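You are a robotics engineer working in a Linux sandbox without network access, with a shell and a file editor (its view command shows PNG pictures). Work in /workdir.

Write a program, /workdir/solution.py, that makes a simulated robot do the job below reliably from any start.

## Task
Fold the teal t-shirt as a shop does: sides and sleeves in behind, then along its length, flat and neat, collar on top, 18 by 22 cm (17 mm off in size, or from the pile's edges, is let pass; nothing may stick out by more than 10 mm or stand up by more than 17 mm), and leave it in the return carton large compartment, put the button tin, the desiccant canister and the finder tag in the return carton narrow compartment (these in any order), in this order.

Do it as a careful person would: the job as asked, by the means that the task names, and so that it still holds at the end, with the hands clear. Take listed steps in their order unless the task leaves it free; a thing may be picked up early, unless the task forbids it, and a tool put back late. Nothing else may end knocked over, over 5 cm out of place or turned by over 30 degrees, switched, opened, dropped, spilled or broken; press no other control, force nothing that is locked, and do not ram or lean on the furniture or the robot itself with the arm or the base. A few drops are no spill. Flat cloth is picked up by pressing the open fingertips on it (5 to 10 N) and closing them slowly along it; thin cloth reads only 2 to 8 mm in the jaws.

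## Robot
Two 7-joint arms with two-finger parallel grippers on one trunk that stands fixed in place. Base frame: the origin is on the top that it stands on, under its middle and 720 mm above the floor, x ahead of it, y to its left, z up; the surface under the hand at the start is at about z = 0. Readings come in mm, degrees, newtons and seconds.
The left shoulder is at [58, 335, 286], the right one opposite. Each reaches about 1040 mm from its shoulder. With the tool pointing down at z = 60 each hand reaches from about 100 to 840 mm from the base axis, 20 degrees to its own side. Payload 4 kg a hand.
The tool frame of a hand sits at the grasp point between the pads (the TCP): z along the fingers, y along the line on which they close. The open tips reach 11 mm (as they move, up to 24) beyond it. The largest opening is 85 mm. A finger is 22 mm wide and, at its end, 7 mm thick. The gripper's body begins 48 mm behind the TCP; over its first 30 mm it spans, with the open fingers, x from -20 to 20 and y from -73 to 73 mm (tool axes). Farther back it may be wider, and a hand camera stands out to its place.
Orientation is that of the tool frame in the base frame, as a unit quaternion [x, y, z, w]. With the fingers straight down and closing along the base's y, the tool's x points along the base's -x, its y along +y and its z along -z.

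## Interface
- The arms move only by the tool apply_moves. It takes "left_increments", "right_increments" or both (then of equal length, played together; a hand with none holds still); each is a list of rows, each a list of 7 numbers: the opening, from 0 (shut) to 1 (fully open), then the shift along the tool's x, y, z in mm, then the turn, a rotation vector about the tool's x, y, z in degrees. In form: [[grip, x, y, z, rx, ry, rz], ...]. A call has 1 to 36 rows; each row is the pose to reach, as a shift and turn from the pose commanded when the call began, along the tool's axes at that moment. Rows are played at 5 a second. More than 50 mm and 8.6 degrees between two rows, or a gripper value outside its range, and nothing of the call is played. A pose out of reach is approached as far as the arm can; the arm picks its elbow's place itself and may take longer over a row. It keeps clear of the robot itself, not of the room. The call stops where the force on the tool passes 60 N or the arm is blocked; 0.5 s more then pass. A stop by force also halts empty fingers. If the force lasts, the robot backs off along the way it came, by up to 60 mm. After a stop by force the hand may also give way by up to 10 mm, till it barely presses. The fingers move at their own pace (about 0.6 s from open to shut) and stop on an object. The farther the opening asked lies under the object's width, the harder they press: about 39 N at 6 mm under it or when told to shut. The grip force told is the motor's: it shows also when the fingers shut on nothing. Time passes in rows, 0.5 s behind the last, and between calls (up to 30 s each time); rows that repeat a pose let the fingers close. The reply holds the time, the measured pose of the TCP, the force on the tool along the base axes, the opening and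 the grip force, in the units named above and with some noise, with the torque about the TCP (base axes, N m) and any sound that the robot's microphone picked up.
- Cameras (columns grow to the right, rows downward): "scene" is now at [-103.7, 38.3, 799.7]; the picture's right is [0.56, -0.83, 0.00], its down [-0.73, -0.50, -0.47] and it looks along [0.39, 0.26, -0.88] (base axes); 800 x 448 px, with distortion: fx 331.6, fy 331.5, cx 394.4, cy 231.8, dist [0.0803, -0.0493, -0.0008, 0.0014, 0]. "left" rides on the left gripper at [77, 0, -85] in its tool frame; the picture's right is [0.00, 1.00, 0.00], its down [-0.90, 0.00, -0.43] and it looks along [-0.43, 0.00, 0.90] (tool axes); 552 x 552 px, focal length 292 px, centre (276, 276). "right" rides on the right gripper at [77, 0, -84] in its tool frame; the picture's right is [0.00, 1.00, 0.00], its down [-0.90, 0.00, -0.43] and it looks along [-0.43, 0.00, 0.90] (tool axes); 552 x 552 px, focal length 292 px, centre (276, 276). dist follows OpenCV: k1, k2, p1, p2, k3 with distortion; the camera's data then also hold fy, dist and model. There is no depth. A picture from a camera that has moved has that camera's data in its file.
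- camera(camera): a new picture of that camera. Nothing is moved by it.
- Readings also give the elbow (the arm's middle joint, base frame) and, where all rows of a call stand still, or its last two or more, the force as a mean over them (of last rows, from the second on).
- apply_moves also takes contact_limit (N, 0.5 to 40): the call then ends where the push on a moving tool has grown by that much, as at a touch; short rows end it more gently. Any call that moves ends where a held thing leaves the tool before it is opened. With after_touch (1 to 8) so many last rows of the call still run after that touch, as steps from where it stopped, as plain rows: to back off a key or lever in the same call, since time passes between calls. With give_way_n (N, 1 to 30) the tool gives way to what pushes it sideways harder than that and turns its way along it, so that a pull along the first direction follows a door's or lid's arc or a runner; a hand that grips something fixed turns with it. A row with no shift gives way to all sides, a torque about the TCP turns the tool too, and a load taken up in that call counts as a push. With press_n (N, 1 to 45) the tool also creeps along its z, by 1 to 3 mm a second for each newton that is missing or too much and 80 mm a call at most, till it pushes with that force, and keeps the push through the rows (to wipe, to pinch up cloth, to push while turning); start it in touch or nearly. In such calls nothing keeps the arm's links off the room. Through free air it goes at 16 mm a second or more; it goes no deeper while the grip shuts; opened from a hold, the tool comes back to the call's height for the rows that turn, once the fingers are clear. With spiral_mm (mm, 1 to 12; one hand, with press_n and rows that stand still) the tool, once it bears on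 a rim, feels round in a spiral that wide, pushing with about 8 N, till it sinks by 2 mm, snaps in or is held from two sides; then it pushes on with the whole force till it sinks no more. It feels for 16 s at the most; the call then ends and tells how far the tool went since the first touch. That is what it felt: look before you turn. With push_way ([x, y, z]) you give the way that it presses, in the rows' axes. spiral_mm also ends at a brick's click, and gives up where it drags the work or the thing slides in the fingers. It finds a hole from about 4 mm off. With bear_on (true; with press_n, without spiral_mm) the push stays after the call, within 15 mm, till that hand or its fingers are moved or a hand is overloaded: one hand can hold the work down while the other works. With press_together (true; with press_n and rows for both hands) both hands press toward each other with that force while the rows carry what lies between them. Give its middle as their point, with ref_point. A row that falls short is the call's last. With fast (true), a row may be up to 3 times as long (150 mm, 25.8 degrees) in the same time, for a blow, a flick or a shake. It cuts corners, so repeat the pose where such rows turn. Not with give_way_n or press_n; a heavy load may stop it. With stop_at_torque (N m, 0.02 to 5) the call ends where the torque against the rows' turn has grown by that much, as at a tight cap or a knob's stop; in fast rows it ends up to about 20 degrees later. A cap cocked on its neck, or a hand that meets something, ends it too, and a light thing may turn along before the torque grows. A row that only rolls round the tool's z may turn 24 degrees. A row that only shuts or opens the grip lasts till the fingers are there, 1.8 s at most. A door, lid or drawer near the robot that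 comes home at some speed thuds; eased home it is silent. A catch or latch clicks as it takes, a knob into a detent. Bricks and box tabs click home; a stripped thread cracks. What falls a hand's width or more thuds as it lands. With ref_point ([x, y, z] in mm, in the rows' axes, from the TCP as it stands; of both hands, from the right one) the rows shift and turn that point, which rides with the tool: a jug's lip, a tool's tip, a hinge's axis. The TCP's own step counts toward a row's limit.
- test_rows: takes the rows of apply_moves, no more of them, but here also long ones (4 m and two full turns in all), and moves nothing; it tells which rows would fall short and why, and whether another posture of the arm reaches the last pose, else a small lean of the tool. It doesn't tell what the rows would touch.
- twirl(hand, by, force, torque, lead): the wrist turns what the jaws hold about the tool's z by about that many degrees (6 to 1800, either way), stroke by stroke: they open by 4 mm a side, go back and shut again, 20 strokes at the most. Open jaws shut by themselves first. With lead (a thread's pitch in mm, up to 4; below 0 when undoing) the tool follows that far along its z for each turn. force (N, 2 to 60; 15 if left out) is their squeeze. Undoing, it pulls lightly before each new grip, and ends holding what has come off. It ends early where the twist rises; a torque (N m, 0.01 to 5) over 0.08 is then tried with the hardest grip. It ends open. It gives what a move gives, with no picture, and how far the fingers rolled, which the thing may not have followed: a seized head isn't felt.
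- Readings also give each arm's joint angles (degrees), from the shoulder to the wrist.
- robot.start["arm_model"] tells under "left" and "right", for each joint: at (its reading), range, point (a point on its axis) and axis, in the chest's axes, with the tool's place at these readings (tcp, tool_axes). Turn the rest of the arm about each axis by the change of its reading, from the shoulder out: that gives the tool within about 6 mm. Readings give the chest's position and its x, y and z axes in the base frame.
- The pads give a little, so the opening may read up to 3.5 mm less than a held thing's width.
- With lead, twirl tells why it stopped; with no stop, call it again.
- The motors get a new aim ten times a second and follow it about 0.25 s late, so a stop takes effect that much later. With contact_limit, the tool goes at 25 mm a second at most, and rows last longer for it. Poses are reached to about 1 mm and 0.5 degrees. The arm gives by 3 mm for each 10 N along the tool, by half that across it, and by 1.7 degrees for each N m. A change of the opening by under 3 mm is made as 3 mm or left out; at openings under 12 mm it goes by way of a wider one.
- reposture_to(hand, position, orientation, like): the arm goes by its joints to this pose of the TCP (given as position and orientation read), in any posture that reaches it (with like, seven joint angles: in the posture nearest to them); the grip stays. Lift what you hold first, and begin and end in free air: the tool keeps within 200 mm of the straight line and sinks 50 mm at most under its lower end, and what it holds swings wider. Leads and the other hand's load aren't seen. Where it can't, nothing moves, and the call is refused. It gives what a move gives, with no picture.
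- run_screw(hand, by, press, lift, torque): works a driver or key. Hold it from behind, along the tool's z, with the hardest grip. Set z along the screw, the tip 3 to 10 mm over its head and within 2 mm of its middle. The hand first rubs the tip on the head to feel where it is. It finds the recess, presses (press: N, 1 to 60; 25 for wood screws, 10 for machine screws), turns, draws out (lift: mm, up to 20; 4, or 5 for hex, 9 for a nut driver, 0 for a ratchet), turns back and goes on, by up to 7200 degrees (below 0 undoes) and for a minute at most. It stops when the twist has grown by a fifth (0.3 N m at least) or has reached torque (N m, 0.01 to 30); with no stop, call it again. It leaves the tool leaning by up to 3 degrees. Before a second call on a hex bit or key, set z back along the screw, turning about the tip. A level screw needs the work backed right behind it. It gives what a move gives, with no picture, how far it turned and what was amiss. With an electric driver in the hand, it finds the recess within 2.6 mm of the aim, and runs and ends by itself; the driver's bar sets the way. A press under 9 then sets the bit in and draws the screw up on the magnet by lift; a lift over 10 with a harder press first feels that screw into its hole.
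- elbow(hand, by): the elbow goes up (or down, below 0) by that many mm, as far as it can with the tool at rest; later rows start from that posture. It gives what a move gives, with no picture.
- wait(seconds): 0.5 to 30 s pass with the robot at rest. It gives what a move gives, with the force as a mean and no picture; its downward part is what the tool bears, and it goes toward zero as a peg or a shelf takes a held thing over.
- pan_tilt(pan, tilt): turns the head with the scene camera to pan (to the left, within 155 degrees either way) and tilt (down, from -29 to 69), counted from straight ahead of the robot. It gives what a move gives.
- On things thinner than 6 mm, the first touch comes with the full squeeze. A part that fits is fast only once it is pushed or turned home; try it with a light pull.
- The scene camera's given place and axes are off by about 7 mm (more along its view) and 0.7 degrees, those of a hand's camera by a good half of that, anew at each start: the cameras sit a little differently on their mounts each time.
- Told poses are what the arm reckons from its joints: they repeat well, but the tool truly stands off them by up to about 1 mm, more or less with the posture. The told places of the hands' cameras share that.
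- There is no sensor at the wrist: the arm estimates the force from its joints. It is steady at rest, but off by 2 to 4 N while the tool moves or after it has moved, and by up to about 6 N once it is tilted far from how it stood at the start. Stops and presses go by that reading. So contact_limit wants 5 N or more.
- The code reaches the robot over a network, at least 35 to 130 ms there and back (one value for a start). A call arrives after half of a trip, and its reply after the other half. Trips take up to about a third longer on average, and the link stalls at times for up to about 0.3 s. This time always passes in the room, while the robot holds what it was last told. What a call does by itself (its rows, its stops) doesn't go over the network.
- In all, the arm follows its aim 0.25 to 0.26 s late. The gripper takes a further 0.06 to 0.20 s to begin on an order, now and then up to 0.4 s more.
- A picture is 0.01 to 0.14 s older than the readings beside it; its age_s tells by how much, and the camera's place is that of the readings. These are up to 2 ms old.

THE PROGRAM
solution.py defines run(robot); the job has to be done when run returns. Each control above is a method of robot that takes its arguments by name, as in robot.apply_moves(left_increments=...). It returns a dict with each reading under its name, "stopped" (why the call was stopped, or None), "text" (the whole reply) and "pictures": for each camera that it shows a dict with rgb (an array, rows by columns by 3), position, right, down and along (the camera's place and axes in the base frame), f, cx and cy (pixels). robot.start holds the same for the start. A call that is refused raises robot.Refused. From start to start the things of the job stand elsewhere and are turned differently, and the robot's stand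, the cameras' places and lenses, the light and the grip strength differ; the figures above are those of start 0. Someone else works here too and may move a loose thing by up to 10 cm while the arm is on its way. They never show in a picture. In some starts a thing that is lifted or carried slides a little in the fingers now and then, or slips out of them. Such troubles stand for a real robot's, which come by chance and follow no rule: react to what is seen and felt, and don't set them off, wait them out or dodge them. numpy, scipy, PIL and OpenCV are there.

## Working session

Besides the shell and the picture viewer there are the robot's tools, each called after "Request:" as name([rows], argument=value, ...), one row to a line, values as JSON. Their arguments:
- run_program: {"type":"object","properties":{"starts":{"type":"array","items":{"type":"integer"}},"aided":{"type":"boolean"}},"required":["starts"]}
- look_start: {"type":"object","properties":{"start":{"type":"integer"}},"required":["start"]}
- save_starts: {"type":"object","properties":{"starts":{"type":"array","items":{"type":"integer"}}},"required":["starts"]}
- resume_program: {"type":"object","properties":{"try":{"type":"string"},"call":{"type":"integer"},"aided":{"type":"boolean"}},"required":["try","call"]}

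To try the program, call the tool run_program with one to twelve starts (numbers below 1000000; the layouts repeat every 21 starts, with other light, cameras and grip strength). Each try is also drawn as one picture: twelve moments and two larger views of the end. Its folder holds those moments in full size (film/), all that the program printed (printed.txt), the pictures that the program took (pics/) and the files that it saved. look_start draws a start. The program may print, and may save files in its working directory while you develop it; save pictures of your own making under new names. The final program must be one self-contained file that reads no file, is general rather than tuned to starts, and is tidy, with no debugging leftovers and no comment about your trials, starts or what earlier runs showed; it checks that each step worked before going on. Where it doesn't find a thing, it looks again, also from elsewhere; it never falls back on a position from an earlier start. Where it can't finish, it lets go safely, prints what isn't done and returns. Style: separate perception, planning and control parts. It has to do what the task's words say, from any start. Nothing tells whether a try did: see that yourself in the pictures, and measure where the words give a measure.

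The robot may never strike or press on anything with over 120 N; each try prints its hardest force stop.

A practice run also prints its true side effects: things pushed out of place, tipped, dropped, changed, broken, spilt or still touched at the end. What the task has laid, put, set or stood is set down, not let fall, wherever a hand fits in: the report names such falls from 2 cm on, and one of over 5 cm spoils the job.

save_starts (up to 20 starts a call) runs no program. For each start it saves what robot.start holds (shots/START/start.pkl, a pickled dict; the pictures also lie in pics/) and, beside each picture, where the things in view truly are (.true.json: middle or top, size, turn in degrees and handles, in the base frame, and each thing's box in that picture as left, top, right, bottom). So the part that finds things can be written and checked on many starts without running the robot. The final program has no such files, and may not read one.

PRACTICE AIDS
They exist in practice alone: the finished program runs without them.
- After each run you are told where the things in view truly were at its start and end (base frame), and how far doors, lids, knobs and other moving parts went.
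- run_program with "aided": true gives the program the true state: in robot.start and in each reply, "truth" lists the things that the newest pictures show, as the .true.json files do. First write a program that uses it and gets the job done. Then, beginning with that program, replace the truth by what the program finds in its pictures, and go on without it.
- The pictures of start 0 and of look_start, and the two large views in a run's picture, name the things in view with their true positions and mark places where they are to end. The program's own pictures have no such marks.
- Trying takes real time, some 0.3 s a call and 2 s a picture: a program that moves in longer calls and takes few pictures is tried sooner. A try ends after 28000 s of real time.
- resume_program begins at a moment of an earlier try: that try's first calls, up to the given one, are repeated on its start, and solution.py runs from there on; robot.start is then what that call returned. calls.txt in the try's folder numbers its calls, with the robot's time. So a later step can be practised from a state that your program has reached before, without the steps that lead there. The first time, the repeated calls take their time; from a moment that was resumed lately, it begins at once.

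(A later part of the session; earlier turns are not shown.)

View /workdir/view/a.png

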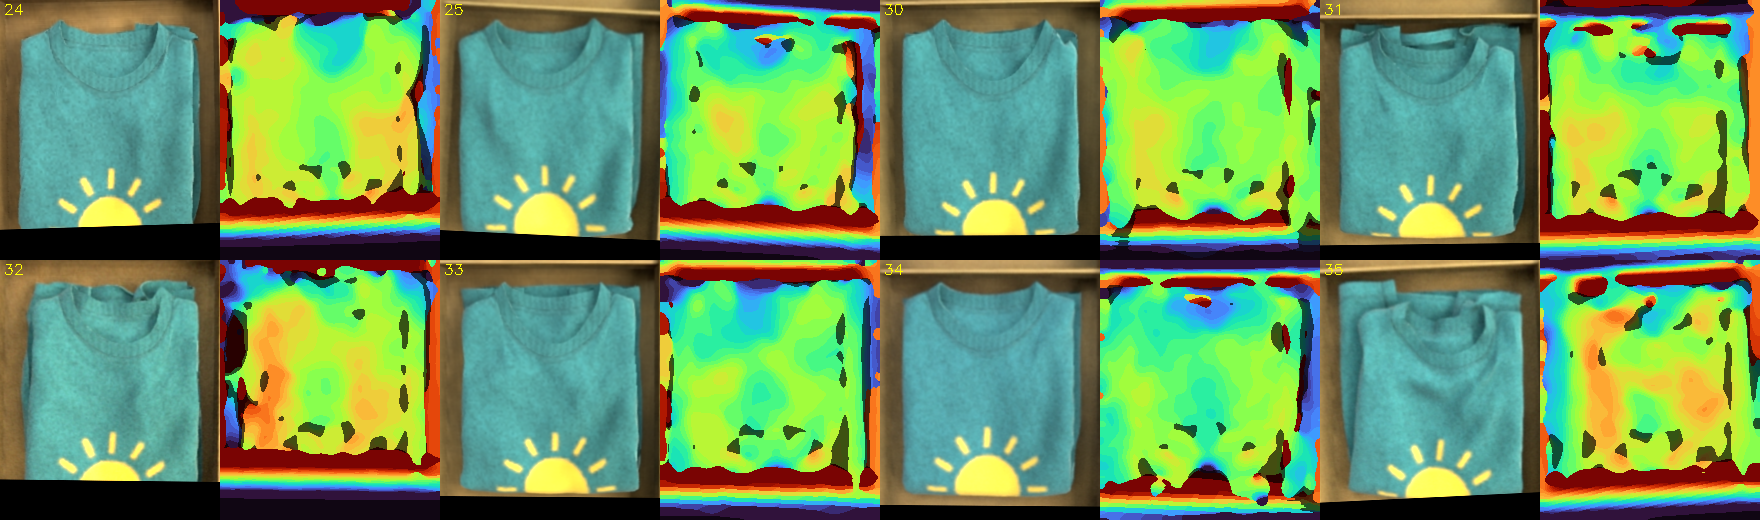

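```bash
cd /workdir && wc -l src/*.py && cat build.sh && cat src/a_head.py && cat src/b_perception.py
```

```text
   87 src/a_head.py
  287 src/b_perception.py
  347 src/c_planning.py
  138 src/d_control.py
  437 src/e_job.py
   40 src/z_dev.py
 1336 total
#!/bin/bash
# build.sh final | dev [extra.py]
cd /workdir; cat src/a_head.py src/b_perception.py src/c_planning.py src/d_control.py src/e_job.py > prog.py
if [ "$1" = final ]; then cp prog.py solution.py; else cat prog.py src/z_dev.py $2 > solution.py; fi
python -c "import ast;ast.parse(open('solution.py').read())" && wc -l solution.py
"""Folds a teal t-shirt, lays it in the return carton and puts three small things beside it.

Lengths are in mm and angles in degrees. The work frame has its origin under the robot, u along
the wall behind the counter, v away from that wall and z up.
"""
from collections import namedtuple
from contextlib import suppress

import cv2
import numpy as np
from scipy import ndimage, optimize
from scipy.spatial.transform import Rotation

LEFT, RIGHT = "left", "right"
SIDE = {LEFT: 1, RIGHT: -1}

# Half of the flat shirt's outline, from the middle of the hem; the collar lies toward -y.
HEM_CORNER, ARMPIT, CUFF_FOOT, CUFF = (158, 0), (163, -256), (201, -253), (252, -334)
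SHOULDER, COLLAR, SHIRT_AREA = (143, -394), (54, -435), 152000
PILE_SIZE = np.array([180.0, 220.0])

COUNTER_DEPTH = 700.0
CARTON_SIZE, CARTON_HEIGHT, CARTON_FLOOR = np.array([226.0, 330.0]), 36.0, 4.0
DIVIDER, LARGE_MIDDLE, NARROW_MIDDLE = 102.0, -30.5, 133.0  # along the carton, from its middle
LARGE_SIZE, NARROW_SIZE = np.array([220.0, 263.0]), np.array([220.0, 58.0])

Thing = namedtuple("Thing", "name colour length width height slot")
THINGS = (Thing("button tin", "red", 37, 37, 20, -66),
          Thing("desiccant canister", "white", 26, 26, 34, 70),
          Thing("finder tag", "orange", 50, 28, 21, 4))


class Setback(Exception):
    """A step did not work, or what it needs was not found."""


# ------------------------------------------------------------------------------------- geometry

def unit(angle):
    return np.stack([np.cos(np.radians(angle)), np.sin(np.radians(angle))], -1)


def heading(vector):
    return float(np.degrees(np.arctan2(vector[1], vector[0])))


def length(vectors):
    return np.linalg.norm(vectors, axis=-1)


def wrapped(angle, period=360):
    return (angle + period / 2) % period - period / 2


def turned(points, angle):
    x, y = unit(angle)
    return np.asarray(points, float) @ np.array([[x, y], [-y, x]])


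def polyline(corners, gap=12):
    """Evenly spaced points along the lines between the corners."""
    corners = np.asarray(corners, float)
    return np.vstack([np.linspace(a, b, int(length(b - a) / gap) + 1, endpoint=False)
                      for a, b in zip(corners, corners[1:])] + [corners[-1:]])


def rectangle(size):
    return np.array([(1, 1), (-1, 1), (-1, -1), (1, -1), (1, 1)]) * np.asarray(size) / 2


class Frame:
    """A place and a direction on the counter."""

    def __init__(self, origin, angle):
        self.origin, self.angle = np.asarray(origin, float), float(angle)

    def world(self, points):
        return self.origin + turned(points, self.angle)

    def local(self, points):
        return turned(np.asarray(points) - self.origin, -self.angle)

    def gap(self, points, size):
        """How far the points lie outside a rectangle of that size about the origin."""
        return length(np.clip(abs(self.local(points)) - np.asarray(size) / 2, 0, None))


# ----------------------------------------------------------------------------------- perception

def blurred(field, width):
    return cv2.GaussianBlur(field.astype(np.float32), (0, 0), width)


def trimmed(mask, tint):
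    """The mask with its edge where the tint is halfway between that inside and that outside."""
    core, ground = ndimage.binary_erosion(mask, iterations=3), ~ndimage.binary_dilation(mask, iterations=7)
    inside, outside = (blurred(tint * part, 7) / (blurred(part, 7) + 1e-9) for part in (core, ground))
    return core | (ndimage.binary_dilation(core, iterations=12) & ~ground & (2 * tint > inside + outside))


class Picture:
    """A camera's picture with the camera's place in the work frame.

    `error` is how far the camera sees things off at 500 mm, along its right, down and view.
    """

    def __init__(self, data, to_work, error=np.zeros(3)):
        self.data, self.rgb = data, blurred(data["rgb"], 0.6)
        self.axes = to_work.apply([data["right"], data["down"], data["along"]])
        self.position = to_work.apply(data["position"]) - (error * (0.5, 0.5, 1)) @ self.axes
        self.focal = np.array([data["f"], data.get("fy") or data["f"]])
        self.middle = np.array([data["cx"], data["cy"]]) + self.focal * error[:2] / 1000
        self.distortion = data.get("dist")

    def colours(self, points, height):
        """The colours seen at a grid of points (u, v) at that height; black where out of view."""
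        rays = (np.dstack([points, np.full(points.shape[:2], height)]) - self.position) @ self.axes.T
        x, y = (rays[..., axis] / np.maximum(rays[..., 2], 1) for axis in (0, 1))
        square = x * x + y * y
        if self.distortion is not None:
            k1, k2, p1, p2, k3 = self.distortion
            radial = 1 + square * (k1 + square * (k2 + square * k3))
            x, y = (x * radial + 2 * p1 * x * y + p2 * (square + 2 * x * x),
                    y * radial + 2 * p2 * x * y + p1 * (square + 2 * y * y))
        pixels = np.where(square[..., None] < 2.5, np.dstack([x, y]) * self.focal + self.middle, -9)
        return cv2.remap(self.rgb, pixels.astype(np.float32), None, cv2.INTER_LINEAR)


class TopView:
    """A picture as seen from straight above at one height, with a cell for each mm."""

    def __init__(self, picture, height, middle, size):
        self.corner = np.round(np.asarray(middle) - np.asarray(size) / 2)
        self.grid = np.dstack(np.meshgrid(np.arange(size[0]), np.arange(size[1]))) + self.corner
        self.red, self.green, self.blue = np.moveaxis(picture.colours(self.grid, height), -1, 0)
        self.seen = self.green > 0

    def mask(self, colour):
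        red, green, blue = self.red, self.green, self.blue
        counter = np.median(green[self.seen]) if self.seen.any() else 255
        if colour == "teal":
            tint = (green + blue) / 2 - red
            return trimmed((tint > (red + green + blue) / 15 + 4) & (green > 0.8 * blue), tint)
        if colour == "red":
            return (red - green > 0.55 * counter) & (green - blue < 0.4 * (red - green))
        if colour == "white":
            return (blue > 1.7 * counter) & (red < 1.3 * blue)
        return (green - blue > 0.17 * (green + blue) + 2) & (red > 0.85 * green)

    def at(self, field, points):
        cells = np.moveaxis(np.asarray(points) - self.corner, -1, 0)[::-1]
        return ndimage.map_coordinates(field, cells, order=1, mode="nearest")


def patches(mask, least):
    """The connected patches of a mask with at least that area, holes filled, largest first."""
    mask = cv2.morphologyEx(mask.astype(np.uint8), cv2.MORPH_OPEN, np.ones((3, 3), np.uint8))
    rims = cv2.findContours(mask, cv2.RETR_EXTERNAL, cv2.CHAIN_APPROX_NONE)[0]
    for rim in sorted(rims, key=cv2.contourArea, reverse=True):
        if cv2.contourArea(rim) >= least:
            yield cv2.drawContours(np.zeros_like(mask), [rim], 0, 1, cv2.FILLED) > 0, rim[:, 0]


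class Outline:
    """One patch of a top view."""

    def __init__(self, view, mask, rim):
        self.view, self.mask = view, mask
        self.points, self.rim = view.grid[mask], rim + view.corner
        self.middle = self.points.mean(0)
        inside, outside = (cv2.distanceTransform(part.astype(np.uint8), cv2.DIST_L2, 5)
                           for part in (mask, ~mask))
        self.depths = inside - outside

    def depth(self, points):
        """How far the points lie inside the rim; below 0 outside."""
        return self.view.at(self.depths, points)

    def fit(self, edges, inner, angles=range(-180, 180, 6)):
        """The frame that lays `edges` on the rim with `inner` covered, and the mean miss."""
        def misses(points):
            depth = self.depth(points)
            depth[..., len(edges):] = np.minimum(depth[..., len(edges):], 0)
            return depth

        def rough(angle):
            placed = turned(shape, angle)
            origins = self.rim[::7] - placed[0]
            cost = np.minimum(abs(misses(origins[:, None] + placed)), 30).sum(1)
            return cost.min(), *origins[cost.argmin()], angle

        shape = np.vstack([edges, inner])
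        best = optimize.least_squares(lambda x: misses(Frame(x[:2], x[2]).world(shape)),
                                      min(map(rough, angles))[1:], loss="soft_l1", f_scale=3,
                                      x_scale=(1, 1, 0.3), diff_step=1e-3, max_nfev=30)
        return Frame(best.x[:2], wrapped(best.x[2])), abs(best.fun).sum() / len(edges)

    def box(self, about=0):
        """Frame and size of the smallest rectangle round the patch, its x nearest to `about`."""
        middle, _, angle = cv2.minAreaRect(self.rim.astype(np.float32))
        frame = Frame(middle, about + wrapped(angle - about, 90))
        return frame, np.ptp(frame.local(self.rim), axis=0) + 1


def find_wall(picture, angles, distances):
    """Direction of the wall's foot and its distance to the right of the robot's middle."""
    def contrast(angle):
        feet = np.dstack(np.meshgrid(np.arange(-200, 900, 20), -distances))
        wall, counter = (picture.colours(turned(feet + (0, shift), angle), 0)[..., 1:].sum(-1)
                         for shift in (-gap, gap))
        step = np.clip(np.log((wall + 1) / (counter + 1)), -0.1, 0.8)
        return (step * (wall > 0) * (counter > 0)).sum(1)

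    gap = 1.5 * (distances[1] - distances[0])
    scores = np.array([contrast(angle) for angle in angles])
    angle, distance = np.unravel_index(scores.argmax(), scores.shape)
    if scores.max() < 3:
        raise Setback("the wall behind the counter is not in view")
    return angles[angle], distances[distance]


def find_carton(picture, middle, size):
    """The carton's frame; its y points to the narrow compartment."""
    view = TopView(picture, CARTON_HEIGHT, middle, size)
    edges, inner = polyline(rectangle(CARTON_SIZE)), polyline(rectangle(CARTON_SIZE / 2), 50)
    cardboard, area = view.mask("orange"), CARTON_SIZE.prod()
    filled = ndimage.binary_closing(cardboard | view.mask("teal"), iterations=3)
    fits = [Outline(view, mask, rim).fit(edges, inner, range(-90, 90, 5))
            for whole in (cardboard, filled) for mask, rim in patches(whole, 0.6 * area)
            if cardboard[mask].sum() > 0.12 * area]
    frame, miss = min(fits, key=lambda fit: fit[1], default=(None, np.inf))
    if miss > 25:
        raise Setback("the return carton is not in view")
    across = np.dstack(np.meshgrid(np.arange(-80, 81, 8), DIVIDER + np.arange(-16, 17)))
    ridges = [abs(np.diff(view.at(view.green, frame.world(end * across)).mean(1), 2)).sum()
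              for end in (1, -1)]
    return frame if ridges[0] > ridges[1] else Frame(frame.origin, wrapped(frame.angle + 180))


def carton_scale(picture, carton):
    """How much enlarged the carton shows; its sides are where the cardboard's colour drops most."""
    steps, excess = np.arange(-12, 12, 0.25), 0
    for turn, (across, along) in zip((0, 90, 180, 270), 2 * [CARTON_SIZE, CARTON_SIZE[::-1]]):
        side = turned(np.dstack(np.meshgrid(across / 2 + steps, np.linspace(-0.4, 0.4, 60) * along)), turn)
        tint = np.median(picture.colours(carton.world(side), CARTON_HEIGHT), 0) @ (1, 1, -2)
        excess += steps[ndimage.gaussian_filter1d(tint, 3, order=1).argmin()]
    return 1 + excess / CARTON_SIZE.sum()


def find_camera_error(pictures, to_work, place):
    """The camera's error, from the carton's size and place in two opposite views."""
    distance = pictures[1].position[2] - CARTON_HEIGHT
    scale = np.mean([carton_scale(picture, find_carton(picture, place, (440, 540))) for picture in pictures])
    error = np.array([0, 0, distance * (1 / scale - 1)])
    first, second = (find_carton(Picture(picture.data, to_work, error), place, (440, 540))
                     for picture in pictures)
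    error[:2] = pictures[1].axes[:2, :2] @ (second.origin - first.origin) * 250 / distance
    return error


def find_thing(picture, thing, middle, size, carton, wall):
    """The frame of a small thing on the counter or in the carton, its x along the thing, or None."""
    view = TopView(picture, thing.height / 2, middle, size)
    colours = {colour: view.mask(colour) for colour in ("red", "orange", "white")}
    tint, in_carton = view.green / (view.red + 1), carton.gap(view.grid, CARTON_SIZE + 8) == 0
    cardboard = in_carton & colours["orange"]
    if cardboard.any():
        colours["orange"] &= ~in_carton | (tint < 0.87 * np.median(tint[cardboard]))
    for colour in ("red", "orange"):
        for patch, _ in patches(colours[colour], 300):
            colours["white"] &= ~patch
    colours["orange"] &= ~colours["red"] & (view.red > 1.85 * view.blue)
    ground = (view.red > 1.08 * view.blue) | view.mask("teal")
    found = []
    for patch in patches(colours[thing.colour], 0.5 * thing.length * thing.width):
        outline = Outline(view, *patch)
        frame, extent = outline.box()
        excess = np.sort(extent) - (thing.width, thing.length)
        around = (outline.depths > -10) & (outline.depths < -4)
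        on_counter = 0 < frame.origin[1] - wall < COUNTER_DEPTH and ground[around].mean() > 0.5
        if on_counter and excess.min() > -7 and excess.max() < 0.7 * thing.height + 5:
            angle = frame.angle + 90 * (extent[1] > extent[0])
            found.append((abs(excess).sum(), Frame(frame.origin, angle)))
    return min(found, key=lambda match: match[0])[1] if found else None


Flank = namedtuple("Flank", "side sleeve hem miss")


class Shirt(Outline):
    """The shirt as it shows from above."""

    def __init__(self, picture, height, middle, size):
        view = TopView(picture, height, middle, size)
        patch = next(patches(view.mask("teal"), 8000), None)
        if patch is None:
            raise Setback("the t-shirt is not in view")
        super().__init__(view, *patch)
        self.shows_print = (view.mask("orange") & self.mask).sum() > 120

    def edge(self, frame, axis, sign, at, half=6):
        """How far the cloth reaches along a signed axis of the frame, in a band about `at`."""
        rim = frame.local(self.rim)
        band = rim[abs(rim[:, 1 - axis] - at) <= half, axis]
        if not len(band):
            raise Setback("the t-shirt's edge is not where it should be")
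        return sign * (sign * band).max()

    def tip(self, scores):
        """The best scored point of the rim, and the heading from there into the cloth."""
        point = self.rim[np.argmax(scores)]
        return point, heading(self.points[length(self.points - point) < 45].mean(0) - point)

    def pointedness(self):
        """For each point of the rim, the share of bare counter round it."""
        return 1 - self.view.at(blurred(self.mask, 18), self.rim)

    def body(self):
        """Frame of the shirt as it lies with its collar to the wall, and the mean and worst miss."""
        half = np.vstack([polyline([HEM_CORNER, (ARMPIT[0], ARMPIT[1] + 25)]),
                          polyline([(6, 0), HEM_CORNER])[:-1], polyline([SHOULDER, COLLAR])])
        edges = np.vstack([half, half * (-1, 1)])
        inner = polyline([(-130, -300), (130, -300)], 40)
        frame, miss = self.fit(edges, inner, range(-12, 13, 4))
        return frame, miss, abs(self.depth(frame.world(edges))).max()

    def flank(self, side):
        """A sleeve that lies flat and the hem corner below it, each with the shirt's frame; or None."""
        mirror = np.array([side, 1])
        edges = mirror * np.vstack([polyline([CUFF, CUFF_FOOT, np.subtract(CUFF_FOOT, (22, 0))], 6),
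                                    polyline([CUFF, SHOULDER])[1:]])
        inner = mirror * polyline([(150, -140), (140, -240), (200, -310), (100, -370)], 40)
        sleeve, miss = self.fit(edges, inner, range(-72, 73, 4))
        rim = sleeve.local(self.rim) * mirror
        corner = rim[np.argmax(rim @ (0.5, 1) - 999 * (rim[:, 0] < 90))]
        if miss > 3.5 or abs(self.depth(sleeve.world(edges))).max() > 13 or abs(corner[1] + 30) > 55:
            return None
        corner, armpit = sleeve.world(mirror * [corner, ARMPIT])
        angle = heading(corner - armpit) - 90
        return Flank(side, sleeve, Frame(corner - turned(mirror * HEM_CORNER, angle), wrapped(angle)), miss)

    def is_flat(self, leeway):
        """Whether the whole shirt shows, with no pleat and nothing tucked under."""
        frame, miss, worst = self.body()
        span = np.ptp(frame.local(self.rim)[:, 0])
        return miss < 2.8 * leeway and worst < 12 * leeway and span > 2 * CUFF[0] - 35


class Pile(Shirt):
    """The folded shirt; the y of its frame points away from the wall."""

    def __init__(self, picture, height, middle):
        super().__init__(picture, height, middle, (500, 500))
        view, hull = self.view, np.zeros(self.mask.shape, np.uint8)
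        cv2.fillConvexPoly(hull, cv2.convexHull((self.rim - view.corner).astype(np.int32)), 1)
        printed = (hull > 0) & view.mask("orange") & (view.green > 1.3 * np.median(view.green[self.mask]))
        whole = ndimage.binary_closing(self.mask | printed, iterations=5)
        Outline.__init__(self, view, *next(patches(whole, 8000)))
        self.frame, self.size = self.box()
        self.fill = len(self.points) / self.size.prod()
        self.printed = self.frame.local(view.grid[printed])

    def sticks_out(self):
        """How far the cloth reaches beyond the straight run of its four edges, at the most."""
        rim, worst = self.frame.local(self.rim), 0
        for axis, sign in ((0, 1), (0, -1), (1, 1), (1, -1)):
            span = 0.4 * self.size[1 - axis]
            run = [sign * self.edge(self.frame, axis, sign, at) for at in np.linspace(-span, span, 15)]
            worst = max(worst, (sign * rim[:, axis]).max() - np.median(run))
        return worst

    def shows_chest(self):
        """Whether the side with the collar is up: then half of the print shows, amid the folded end."""
        return len(self.printed) > 1200 and abs(np.median(self.printed[:, 0])) < 18
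```

```bash
cd /workdir && cat src/c_planning.py
```

```text
# ------------------------------------------------------------------------------------- planning
# A pose is the array (u, v, z, turn, lean u, lean v, grip): the point between the fingertips, the
# heading of the hand's camera side, the fingers' lean from straight down, and the opening (0 to 1).

JAW = 85.0
PINCH_DEPTH = 18.0
HEM_DEPTH = 28.0
ELBOW_ROOM = 110.0
HEM_HOLDS = {LEFT: (56, 0, -10), RIGHT: (-56, 0, 14)}
CAMERA_FROM_TIPS = np.array([77.0, 0.0, -110.0])


def pose(place, z, turn, grip=0.0, lean=(0, 0)):
    return np.array([*place, z, turn, *lean, grip], float)


def changed(base, rise=0, grip=None):
    return pose(base[:2], base[2] + rise, base[3], base[6] if grip is None else grip, base[4:6])


def orientation(turn, lean):
    lean = np.radians(lean)
    tilt = np.stack([lean[..., 1], -lean[..., 0], 0 * lean[..., 0]], -1)
    return Rotation.from_rotvec(tilt) * Rotation.from_euler("xz", [180, turn], degrees=True)


def tip_reach(grip):
    """How far the fingertips reach beyond the tool's centre point."""
    return np.interp(grip, [0.25, 0.5, 0.75, 1.0], [24.7, 22.6, 18.8, 12.3])


def view_pose(place, height, turn):
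    """The pose that has the hand's camera above a place, looking nearly straight down."""
    lean = 10 * unit(turn)
    tips = np.array([*place, height]) - orientation(turn, lean).apply(CAMERA_FROM_TIPS)
    return pose(tips[:2], tips[2], turn, 0, lean)


def in_rows(start, waypoints, step):
    """Cuts the ways of the hands, played together, into rows that the robot accepts."""
    rows = []
    for end in waypoints:
        change = end - start
        travel = length(change[:, :3]) + 0.45 * length(change[:, 4:6]) + 27 * abs(change[:, 6])
        count = max(travel.max() / step, length(change[:, 3:6]).max() / 8, 1)
        rows.extend(np.linspace(start, end, int(np.ceil(count - 1e-6)) + 1)[1:])
        start = end
    return rows


def tool_frame(each):
    """Place and rotation of the tool's centre point in a pose."""
    rotation = orientation(each[3], each[4:6])
    return each[:3] - rotation.apply([0, 0, tip_reach(each[6])]), rotation


class Linkage:
    """An arm's joints in the work frame. The robot turns them by as little as each step needs."""

    def __init__(self, start, to_work, hand):
        model, chest = start["arm_model"][hand], np.array(start["chest position"])
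        self.readings, self.limits = np.array(model["at"]), np.transpose(model["range"])
        self.points = to_work.apply(np.vstack([model["point"], model["tcp"]]) + chest)
        self.axes = to_work.apply(model["axis"] / length(model["axis"])[:, None])
        self.tool_axes = to_work.apply(model["tool_axes"]).T

    def at(self, joints):
        """The points on the joints with the tool's last, the tool's axes and the Jacobian."""
        turns = Rotation.from_rotvec(self.axes * (joints - self.readings)[:, None], degrees=True)
        points, axes, total = [self.points[0]], [], np.eye(3)
        for turn, axis, link in zip(turns.as_matrix(), self.axes, np.diff(self.points, axis=0)):
            total = total @ turn
            axes.append(total @ axis)
            points.append(points[-1] + total @ link)
        levers = np.cross(axes, points[-1] - np.array(points[:-1]))
        return points, total @ self.tool_axes, np.hstack([levers, 300 * np.array(axes)]).T

    def toward(self, joints, place, axes):
        points, now, jacobian = self.at(joints)
        miss = np.r_[place - points[-1], 300 * Rotation.from_matrix(axes @ now.T).as_rotvec()]
        step = jacobian.T @ np.linalg.solve(jacobian @ jacobian.T + 100 * np.eye(6), miss)
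        return np.clip(joints + np.degrees(step), *self.limits)

    def swung(self, joints, angle):
        """The joints with the elbow swung round by about that angle, and the tool where it is."""
        points, axes, _ = self.at(joints)
        for _ in range(int(abs(angle) / 3)):
            free = np.linalg.svd(self.at(joints)[2])[2][-1]
            joints = self.toward(joints + 3 * np.sign(angle * free[2]) * free / abs(free).max(), points[-1], axes)
        return joints

    def least_v(self, joints, rows):
        """How far toward the wall the elbow will come while the hand follows the rows."""
        least = self.at(joints)[0][3][1]
        for place, rotation in map(tool_frame, rows):
            for _ in range(2):
                joints = self.toward(joints, place, rotation.as_matrix())
            least = min(least, self.at(joints)[0][3][1])
        return least


class Reach:
    """Leans a hand just enough to keep its arm within its limits and clear of the room."""

    LEANS = np.array([(u, v) for u in range(-75, 76, 3) for v in range(-75, 76, 3)], float)
    HULL = np.array([(x, y, -72) for x in (-20, 20) for y in (-70, 70)]
                    + [(x, y, -134) for x in (-42, 42) for y in (-62, 62)]
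                    + [(98, y, -109) for y in (-20, 20)]
                    + [(x, y, -194) for x in (-45, 85) for y in (-48, 48)], float)

    def __init__(self, start, to_work, wall):
        self.wall = wall
        self.linkages = {hand: Linkage(start, to_work, hand) for hand in SIDE}
        self.shoulders = {hand: linkage.points[1] for hand, linkage in self.linkages.items()}
        self.links = length(np.diff(self.linkages[LEFT].points[1::2], axis=0)) + (0, 0, tip_reach(0))

    def bearing(self, hand, place):
        return heading(np.asarray(place[:2]) - self.shoulders[hand][:2])

    def turn_for(self, hand, place, axis, liked):
        """The turn along an axis, either way, that the wrist allows and that is nearest `liked`."""
        bearing = self.bearing(hand, place)
        turns = [axis + 180 * k for k in range(-3, 4) if abs(axis + 180 * k - bearing) < 150]
        return min(turns, key=lambda turn: abs(turn - liked))

    def strain(self, hand, tips, turn, leans):
        """By how much the arm would break its limits, for each of the leans."""
        upper, fore, palm = self.links
        axes = orientation(turn, leans).as_matrix()
        fingers, shoulder = axes[..., 2], self.shoulders[hand]
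        wrist = tips - palm * fingers
        span, radius = length(wrist - shoulder), length((wrist - shoulder)[:, :2])
        outward = (wrist - shoulder)[:, :2] / radius[:, None]
        rise = (np.arctan2(wrist[:, 2] - shoulder[2], radius)
                + np.arccos(np.clip((upper ** 2 + span ** 2 - fore ** 2) / (2 * upper * span), -1, 1)))
        elbow = shoulder + upper * np.c_[np.cos(rise)[:, None] * outward, np.sin(rise)]
        forearm = (wrist - elbow) / length(wrist - elbow)[:, None]
        bend = np.degrees(np.arccos(np.clip((forearm * fingers).sum(1), -1, 1)))
        hull = tips + np.einsum("nij,kj->kni", axes, self.HULL)
        faults = [272 - span, span - 712, 150 - radius, 3 * (bend - 108), 85 - wrist[:, 2],
                  self.wall + 95 - wrist[:, 1], self.wall + 100 - elbow[:, 1],
                  shoulder[0] - 100 - elbow[:, 0] if hand == RIGHT else 0 * span,
                  100 - length(wrist[:, :2]), 80 - length((elbow + wrist)[:, :2] / 2),
                  *(self.wall + 12 - hull[..., 1]), *(12 - hull[..., 2]), *(62 - length(hull[..., :2])),
                  *np.minimum(350 - hull[..., 2], 65 - length(hull[..., :2] - self.shoulders[LEFT][:2]))]
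        if hand == RIGHT and tips[1] < self.wall + 218:
            # With a straight wrist the elbow can swing out, and here the wall is next to it.
            slant = [np.degrees(np.arctan2((way[:, :2] * outward).sum(1), -way[:, 2]))
                     for way in (forearm, fingers)]
            faults.append(3 * (18 - slant[0] + slant[1]))
        return np.clip(faults, 0, None).sum(0)

    def settled(self, hand, wanted, slack=0, level=False):
        """The wanted pose, with the nearest lean at which the arm can take it.

        With `level`, a lean that keeps both fingertips at one height is preferred.
        """
        if self.strain(hand, wanted[:3], wanted[3], wanted[None, 4:6])[0] <= slack:
            return wanted
        cost = (5 * self.strain(hand, wanted[:3], wanted[3], self.LEANS) + length(self.LEANS - wanted[4:6])
                + 4 * level * abs(self.LEANS @ unit(wanted[3] + 90)))
        return pose(wanted[:2], wanted[2], wanted[3], wanted[6], self.LEANS[cost.argmin()])

    def swing_for(self, hand, joints, rows):
        """By how much to swing the elbow round first, so that the rows don't lead it to the wall."""
        linkage, options = self.linkages[hand], []
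        for angle in (0, 15, -15, 30, -30, 45, -45, 75, -75):
            least = linkage.least_v(linkage.swung(joints, angle), rows)
            if least > self.wall + ELBOW_ROOM:
                return angle
            options.append((least - abs(angle) / 3, angle))
        return max(options)[1]

    def rows(self, poses, ways, step):
        """Rows (row, hand, pose) that lead from the present poses along the ways."""
        def settled(steps, slack):
            return [np.array([self.settled(hand, each, slack) for hand, each in zip(ways, both)])
                    for both in steps]

        start = np.array([poses[hand] for hand in ways])
        rows = in_rows(start, settled(zip(*ways.values()), 3), step)
        return in_rows(start, settled(rows, 15), step + 1)


# `thickness` is that of the layers under the inner finger.
Pinch = namedtuple("Pinch", "spot turn grip inward lean thickness", defaults=(None, (0, 0), 0))


def plan_pinch(reach, hand, pinch):
    """The poses of fingers that stand on the cloth and close on a spot, from open to shut.

    With `inward`, the heading from the cloth's edge into it, the inner finger stays on the spot
    while the outer one sweeps the edge up against it. On thick cloth the hand leans over as it
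    shuts, to keep the outer finger on the counter.
    """
    def touching(opening, thickness=0):
        half, inward = opening * JAW / 2, 0 if pinch.inward is None else unit(pinch.inward)
        leaning = lean + inward * min(np.degrees(thickness / (2 * half + 3)), 22)
        x, y, _ = orientation(pinch.turn, leaning).as_matrix().T
        pad = np.sign((y[:2] * inward).sum())
        outer_raised = np.clip(-pad * half * y[2], 0, 2)
        return pose(pinch.spot - pad * half * y[:2], 11 * abs(x[2]) + half * abs(y[2]) - outer_raised - thickness / 2,
                    pinch.turn, opening, leaning)

    lean = np.array(pinch.lean, float)
    for opening in (0, pinch.grip):
        lean = reach.settled(hand, touching(opening), level=True)[4:6]
    return [touching(opening, pinch.thickness) for opening in np.linspace(pinch.grip, 0, int(11 * pinch.grip) + 1)]


def side_pinch(shirt, frame, side, y, turn):
    """A pinch of the shirt's side edge, at that distance from the hem."""
    spot = frame.world((shirt.edge(frame, 0, side, y, 9) - side * PINCH_DEPTH, y))
    return Pinch(spot, turn + frame.angle, 0.44, frame.angle + 90 + 90 * side)


def plan_holds(shirt, frame, edge):
    """For each hand a pinch on an edge of the shirt, and its place in the flat shirt's frame.

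    The edge is "hem", "shoulders", or a side: 1 toward the carton, -1 toward the robot.
    """
    def hem_corner(side, turn):
        y = rim[np.argmax(rim @ (side, 1)), 1] - PINCH_DEPTH
        return side_pinch(shirt, frame, side, y, turn), (side * (HEM_CORNER[0] - 15), -PINCH_DEPTH)

    def cuff(side):
        y = rim[np.argmax(rim @ (side, -0.2)), 1] + 6
        return side_pinch(shirt, frame, side, y, 90), (side * (CUFF[0] - 17), CUFF[1] + 6)

    def shoulder(side):
        x, inward = side * (SHOULDER[0] - 15), frame.angle + 90 + 20 * side
        spot = frame.world((x, shirt.edge(frame, 1, -1, x, 3) + PINCH_DEPTH + 4))
        return Pinch(spot, inward - 90, 0.46, inward), (x + side * 6, SHOULDER[1] + 12)

    rim = frame.local(shirt.rim)
    if edge == "hem":
        return {LEFT: hem_corner(1, -90), RIGHT: hem_corner(-1, 90)}
    if edge == "shoulders":
        return {LEFT: shoulder(1), RIGHT: shoulder(-1)}
    return {LEFT: hem_corner(edge, -90), RIGHT: cuff(edge)}


def choose_tip(shirt, reach, carton, avoid):
    """The tip that stands out best, handy for the right arm and away from the places to avoid."""
    scores = (length(shirt.rim - shirt.middle) + 250 * shirt.pointedness()
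              - 0.3 * length(shirt.rim - reach.shoulders[RIGHT][:2])
              - 600 * (carton.gap(shirt.rim, CARTON_SIZE) < 50))
    for place in avoid:
        scores -= 300 * (length(shirt.rim - place) < 100)
    return shirt.tip(scores)


def plan_side_lay(mat, turns, way, beyond):
    """Lays a shirt that hangs by a hem corner and a cuff across the mat, along u (way: 1 or -1).

    The hands trail the far side over the counter as it lands, so that nothing stays tucked under,
    and end that far beyond the mat.
    """
    def at(hand, y, along, z, lean=0):
        u, v = mat.world((way * along, y - 10))
        return pose((max(u, 100) if hand == LEFT else u, v), z, turns[hand], lean=(-way * lean, 0))

    hem = [(-195, 451), (-195, 411), (-195, 386), (-170, 305), (-80, 275), (20, 180),
           (85 + beyond, 60), (144 + beyond, 12, 10)]
    cuff = [(-270, 540), (-270, 500), (-200, 475), (-120, 400), (-30, 320), (70, 215),
            (165 + beyond, 70), (234 + beyond, 12, 10)]
    return {LEFT: [at(LEFT, -PINCH_DEPTH, *point) for point in hem],
            RIGHT: [at(RIGHT, CUFF[1], *point) for point in cuff]}


def plan_fold(frame, start, end, turn, rise, landing, lean, final_lean):
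    """An arc that turns the cloth over, from one point of the frame to another."""
    start, end, lean, final_lean = (np.asarray(x, float) for x in (start, end, lean, final_lean))
    radius = length(end - start) / 2
    return [pose(frame.world(start + (end - start) * (1 - np.cos(np.pi * part)) / 2),
                 rise * radius * np.sin(np.pi * part) + landing * part + 2, turn + frame.angle,
                 lean=turned(lean + (final_lean - lean) * part, frame.angle))
            for part in (0.12, 0.27, 0.42, 0.57, 0.72, 0.87, 1)]


def plan_pair_way(frame, holds, points):
    """The way of two hands that keep their holds (x, turn, lean) in a frame, by its (y, z)."""
    return {hand: [pose(frame.world((x, y)), z, frame.angle + turn, lean=turned((lean, 0), frame.angle))
                   for y, z in points] for hand, (x, turn, lean) in holds.items()}


def plan_hem_pinches(strip, frame):
    """Two pinches of the strip's hem, each on a side that is folded in."""
    return {hand: Pinch(frame.world((x, strip.edge(frame, 1, 1, x) - HEM_DEPTH)), frame.angle + turn, 0.56,
                        frame.angle - 90, turned((lean, -2), frame.angle))
            for hand, (x, turn, lean) in HEM_HOLDS.items()}


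def plan_corner_pinches(pile, y):
    """Two pinches of the pile's open end, each on the side folds of both its halves."""
    frame = pile.frame
    return {hand: Pinch(frame.world((pile.edge(frame, 0, side, y, 20) - side * 22, y)), frame.angle, 0.86,
                        frame.angle + 90, turned((-3 * side, 0), frame.angle), 5)
            for hand, side in SIDE.items()}


def plan_strokes(reach, pile):
    """At each shoulder one finger holds the pile down, while the other strokes it outward."""
    way = []
    for x in (58, -58):
        pinch = Pinch(pile.frame.world((x, pile.size[1] / 2 - 74)), pile.frame.angle, 0.74, pile.frame.angle - 90)
        stroke = [changed(each, CARTON_FLOOR + 4) for each in plan_pinch(reach, LEFT, pinch)[-3::-1]]
        way += [changed(stroke[0], 55), changed(stroke[0], 12), *stroke, stroke[-1], changed(stroke[-1], 55)]
    return way


def plan_pats(pile):
    """Presses the folded end and the middle of the pile flat with both fingertips."""
    way = []
    for x, y in [(46, 0.15), (-46, 0.15), (-46, -0.05), (46, -0.05), (46, -0.26), (-46, -0.26),
                 (-46, -0.42), (46, -0.42)]:
        down = pose(pile.frame.world((x, y * pile.size[1])), CARTON_FLOOR + 8, pile.frame.angle - 90, 0.5)
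        way += [changed(down, 42), down, down, changed(down, 38)]
    return way


def plan_grasp(reach, thing, frame, obstacles):
    """The left hand's pose round a small thing, with the most room for its fingers."""
    round_thing = thing.length == thing.width
    options = []
    for across in range(0, 180, 15) if round_thing else (0, 90):
        width = thing.length if across == 0 else thing.width
        turn = reach.turn_for(LEFT, frame.origin, frame.angle + across + 90, -45)
        for play in (22, 16, 10):
            grip = (width + play) / JAW
            grasp = reach.settled(LEFT, pose(frame.origin, 0.3 * thing.height + 2, turn, grip))
            room = Frame(frame.origin, turn).gap(obstacles, (22, width + play + 22)).min()
            cost = (6 * max(0, 7 - room) - play + 3 * abs(grasp[4:6] @ unit(turn + 90))
                    + abs(turn + 45) / 60 + 22 * (across != 0 and not round_thing))
            options.append((cost, grasp))
    return min(options, key=lambda option: option[0])[1]


def plan_setting(reach, thing, frame, grasp, carton):
    """The pose that stands a grasped thing upright in its slot of the narrow compartment."""
    along = frame.angle if thing.length > thing.width else grasp[3] + 90
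    slot = carton.world((thing.slot, NARROW_MIDDLE))
    turn = reach.turn_for(LEFT, slot, grasp[3] + carton.angle - along, grasp[3])
    lean = turned(grasp[4:6], turn - grasp[3])
    return pose(slot + 0.25 * lean, grasp[2] + CARTON_FLOOR, turn, 0, lean)
```

```bash
cd /workdir && cat src/d_control.py && cat src/z_dev.py && cat x1.py
```

```text
# -------------------------------------------------------------------------------------- control

UPPER_ARM_ROLL = {LEFT: (0, 35), RIGHT: (22, 13)}  # the third joint at rest, and its play


class Arms:
    """Moves the hands through poses of the work frame and takes pictures."""

    def __init__(self, robot, to_work, reach):
        self.robot, self.to_work, self.reach = robot, to_work, reach
        self.reply, self.camera_error, self.poses = robot.start, np.zeros(3), {}
        for hand, side in SIDE.items():
            bearing = reach.bearing(hand, to_work.apply(self.reply[hand + "_position"]))
            self.poses[hand] = self.measured(hand, bearing - side * self.joints(hand)[6],
                                             min(self.width(hand) / JAW, 1))

    def width(self, hand):
        return self.reply[hand + "_width"]

    def joints(self, hand):
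        return np.array(self.reply[hand + "_joint angles"])

    def measured(self, hand, near_turn, grip):
        rotation = self.to_work * Rotation.from_quat(self.reply[hand + "_orientation"])
        fingers = rotation.apply([0, 0, 1])
        lean = unit(heading(fingers)) * np.degrees(np.arccos(np.clip(-fingers[2], -1, 1)))
        turn = (orientation(0, lean).inv() * rotation).as_rotvec(degrees=True)[2]
        tips = self.to_work.apply(self.reply[hand + "_position"]) + tip_reach(grip) * fingers
        return pose(tips[:2], tips[2], near_turn + wrapped(-turn - near_turn), grip, lean)

    def increments(self, hand, rows):
        origin, rotation = tool_frame(self.poses[hand])
        back = rotation.inv()
        return [np.r_[np.clip(row[6], 0, 1), back.apply(place - origin),
                      (back * turn).as_rotvec(degrees=True)].tolist()
                for row, (place, turn) in zip(rows, map(tool_frame, rows))]

    def move(self, step=45, contact_limit=None, **ways):
        """Leads the hands along their ways; tells whether a touch ended the move."""
        rows = np.array(self.reach.rows(self.poses, ways, step))
        options = {"contact_limit": contact_limit} if contact_limit else {}
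        for first in range(0, len(rows), 36):
            part = dict(zip(ways, rows[first:first + 36].swapaxes(0, 1)))
            for hand in ways:
                if self.poses[hand][2] > 40:
                    self.swing(hand, self.reach.swing_for(hand, self.joints(hand), part[hand]))
            increments = {hand + "_increments": self.increments(hand, part[hand]) for hand in ways}
            try:
                self.reply = self.robot.apply_moves(**increments, **options)
            except self.robot.Refused as refusal:
                raise Setback(str(refusal)) from refusal
            stopped = self.reply["stopped"]
            for hand in ways:
                aim = part[hand][-1]
                now = self.measured(hand, aim[3], aim[6])
                short = length(now[:3] - aim[:3]) > 12 or length(now[3:6] - aim[3:6]) > 4
                self.poses[hand] = now if stopped or short else aim
            if stopped and not contact_limit:
                raise Setback(stopped)
            if stopped:
                return True
        return False

    def swing(self, hand, angle):
        """Swings the elbow round in small steps, with the hand staying where it is."""
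        place, rotation = tool_frame(self.poses[hand])
        to_base, steps = self.to_work.inv(), int(np.ceil(abs(angle) / 20))
        for _ in range(steps):
            like = self.reach.linkages[hand].swung(self.joints(hand), angle / steps)
            try:
                self.reply = self.robot.reposture_to(hand=hand, position=to_base.apply(place).tolist(),
                                                     orientation=(to_base * rotation).as_quat().tolist(),
                                                     like=like.tolist())
            except self.robot.Refused as refusal:
                return print(f"the {hand} arm keeps its posture:", refusal)

    def unwind(self, hand):
        """Brings the elbow back to its usual side, if the arm has wound itself up."""
        usual, play = UPPER_ARM_ROLL[hand]
        if abs(usual - self.joints(hand)[2]) > play:
            self.swing(hand, usual - self.joints(hand)[2])

    def holds(self, hand):
        return self.poses[hand][6] == 0 and self.width(hand) > 0.4

    def check_hold(self, *hands):
        for hand in hands:
            if not self.holds(hand):
                raise Setback(f"the {hand} hand has no hold of the t-shirt")

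    def approach(self, **ways):
        """Moves the hands, and checks that they have got there."""
        self.move(**ways)
        for hand, way in ways.items():
            if length(self.poses[hand][:3] - way[-1][:3]) > 10:
                raise Setback(f"the {hand} hand does not reach its place")

    def pinch(self, plans, clearance):
        """Brings the open fingers down from that height, and closes them."""
        self.approach(**{hand: [changed(self.poses[hand], max(0, clearance - 10 - self.poses[hand][2])),
                                changed(plan[0], clearance)] for hand, plan in plans.items()})
        for hand, plan in plans.items():
            rows = self.reach.rows(self.poses, {hand: plan}, 45)
            self.swing(hand, self.reach.swing_for(hand, self.joints(hand), [row[0] for row in rows]))
        self.move(**{hand: [changed(plan[0], rise) for rise in (clearance / 2, 9, 0)]
                     for hand, plan in plans.items()})
        self.move(**{hand: plan[1:] for hand, plan in plans.items()})

    def draw(self, step=42, **ways):
        """Moves the hands with the cloth, and checks that they still have it."""
        holding = [hand for hand in ways if self.holds(hand)]
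        self.move(step, **ways)
        self.check_hold(*holding)

    def release(self, *hands, grip=0.4, rise=95):
        self.move(**{hand: [changed(self.poses[hand], *step)
                            for step in ((1, grip / 2), (3, grip), (5, grip), (rise, grip))] for hand in hands})

    def open_and_rise(self, hand):
        grip = min((self.width(hand) + 11) / JAW, 1)
        self.move(**{hand: [changed(self.poses[hand], rise, grip) for rise in (0, 0, 0, 20, 90)]})

    def let_go(self, hand):
        """Lowers what the hand holds, if anything, till it stands, and leaves it there."""
        if self.holds(hand):
            self.move(contact_limit=7, **{hand: [changed(self.poses[hand], 8 - self.poses[hand][2])]})
        if self.poses[hand][2] < 100:
            self.open_and_rise(hand)

    def picture(self, camera):
        data = self.robot.camera(camera=camera)["pictures"][camera]
        return Picture(data, self.to_work, self.camera_error * (camera == LEFT))

    def aim_head(self, direction, tilt):
        pan = heading(self.to_work.inv().apply([*unit(direction), 0]))
        self.reply = self.robot.pan_tilt(pan=pan, tilt=tilt)




# ---- development logging
import time as _time, inspect as _inspect, traceback as _tb
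_W = Rotation.from_euler('z', -45, degrees=True)
def log(*a):
    with open('log.txt', 'a') as f: _print(' '.join(map(str, a)).replace(', ', ','), file=f)
_print = print
def print(*a): log('PRINT', *a); _print(*a)
class _Proxy:
    def __init__(s, r): s.r = r; s.start = r.start; s.Refused = r.Refused; s.n = 0; s.t0 = _time.time(); s.truth(r.start, 'start')
    def truth(s, r, tag):
        o = []
        for t in r.get('truth', []):
            i = lambda x: np.round(_W.apply(x)).astype(int).tolist()
            if 'shirt' in t['name']: o += ['k', i(t['own_corners']), 'neck', i(t['neck']), 'top', t['top_z'], 'open', t['lies_open']]
            elif 'centre' in t and getattr(s, 'things', 0): o += [t['name'][:3], i(t['centre']), t.get('tilt')]
        log('    ', tag, *o)
    def __getattr__(s, name):
        def call(**kw):
            st = [f.function for f in _inspect.stack(0)[1:9] if f.function not in ('move', 'run', '_run', 'do', 'call', '<lambda>', '<dictcomp>', '<listcomp>', 'picture', 'from_head', 'approach')]
            st = [x for i, x in enumerate(st) if x not in st[:i]][:2]
            s.things = any(x in ('search', 'pick_up', 'put_in') for x in st)
            r = getattr(s.r, name)(**kw); s.n += 1
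            if name == 'camera': s.truth(r, f"[{s.n}] {kw['camera']}"); return r
            def f(h):
                R = _W * Rotation.from_quat(r[h + '_orientation']); z = R.apply([0, 0, 1]); p = _W.apply(r[h + '_position']) + z * tip_reach(r[h + '_width'] / 85)
                return f"{h[0].upper()}{np.round(p).astype(int).tolist()} t{heading(R.apply([1,0,0])):.0f} l{np.round(unit(heading(z))*np.degrees(np.arccos(min(1,-z[2])))).astype(int).tolist()} w{r[h+'_width']} F{np.round(r[h+'_ft_force']).astype(int).tolist()}"
            n = len(kw.get('left_increments', kw.get('right_increments', [])))
            log(f"[{s.n} {_time.time()-s.t0:.0f} t={r['time']}] {'<'.join(st)} {name if name!='apply_moves' else n} {f('left')} | {f('right')} {(r['stopped'] or '')[:90]}")
            with open('joints.txt', 'a') as g: _print(s.n, st[0], *[f"{h[0].upper()} q{np.round(r[h+'_joint angles']).astype(int).tolist()} e{np.round(_W.apply(r[h+'_elbow'])).astype(int).tolist()}".replace(' ', '') for h in SIDE], file=g)
            for l in r['text'].split('\n'):
                if ':' not in l[:28] and 'allow a turn' not in l and not l.startswith('stopped'): log('   NOTE', l[:170])
            return r
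        return call
_run = run
def run(robot):
    robot = _Proxy(robot)
    try: (globals().get('dev') or _run)(robot)
    except Exception: log(_tb.format_exc()); raise
SPREADING_STEPS = 12
_body = Shirt.body
def _b(s):
    f, m, w = r = _body(s)
    if not hasattr(s, 'logged'): s.logged = 1; log('BODY', f.origin.round(), round(f.angle, 1), 'miss', round(m,1), 'worst', round(w), 'area', len(s.points)//1000, 'span', round(np.ptp(f.local(s.rim)[:, 0])))
    return r
Shirt.body = _b
_pile = Pile.__init__
def _p(s, *a):
    _pile(s, *a); log('PILE', s.frame.origin.round(), round(s.frame.angle), s.size.round(), 'out', round(s.sticks_out()), 'fill', round(s.fill, 2), 'print', len(s.printed), s.shows_chest())
Pile.__init__ = _p
def stereo(site):
    for x in (55, -55): site.look(site.large_compartment().world((x, 70)), 330)
def dev(robot):
    global ROUNDS
    site = Site(robot); e = site.arms.camera_error; log('SITE wall', site.reach.wall, 'carton', site.carton.origin.round(1), round(site.carton.angle,1), 'err3', e.round(1), 'frame', site.arms.to_work.as_rotvec(degrees=True)[2].round(1))
    ROUNDS = 1
    try: print('shirt', ShirtWork(site).do())
    except Setback as e: print(e); return
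    stereo(site)
    ROUNDS = 3
    for thing in THINGS: print(thing.name, ThingWork(site, thing).do())
```

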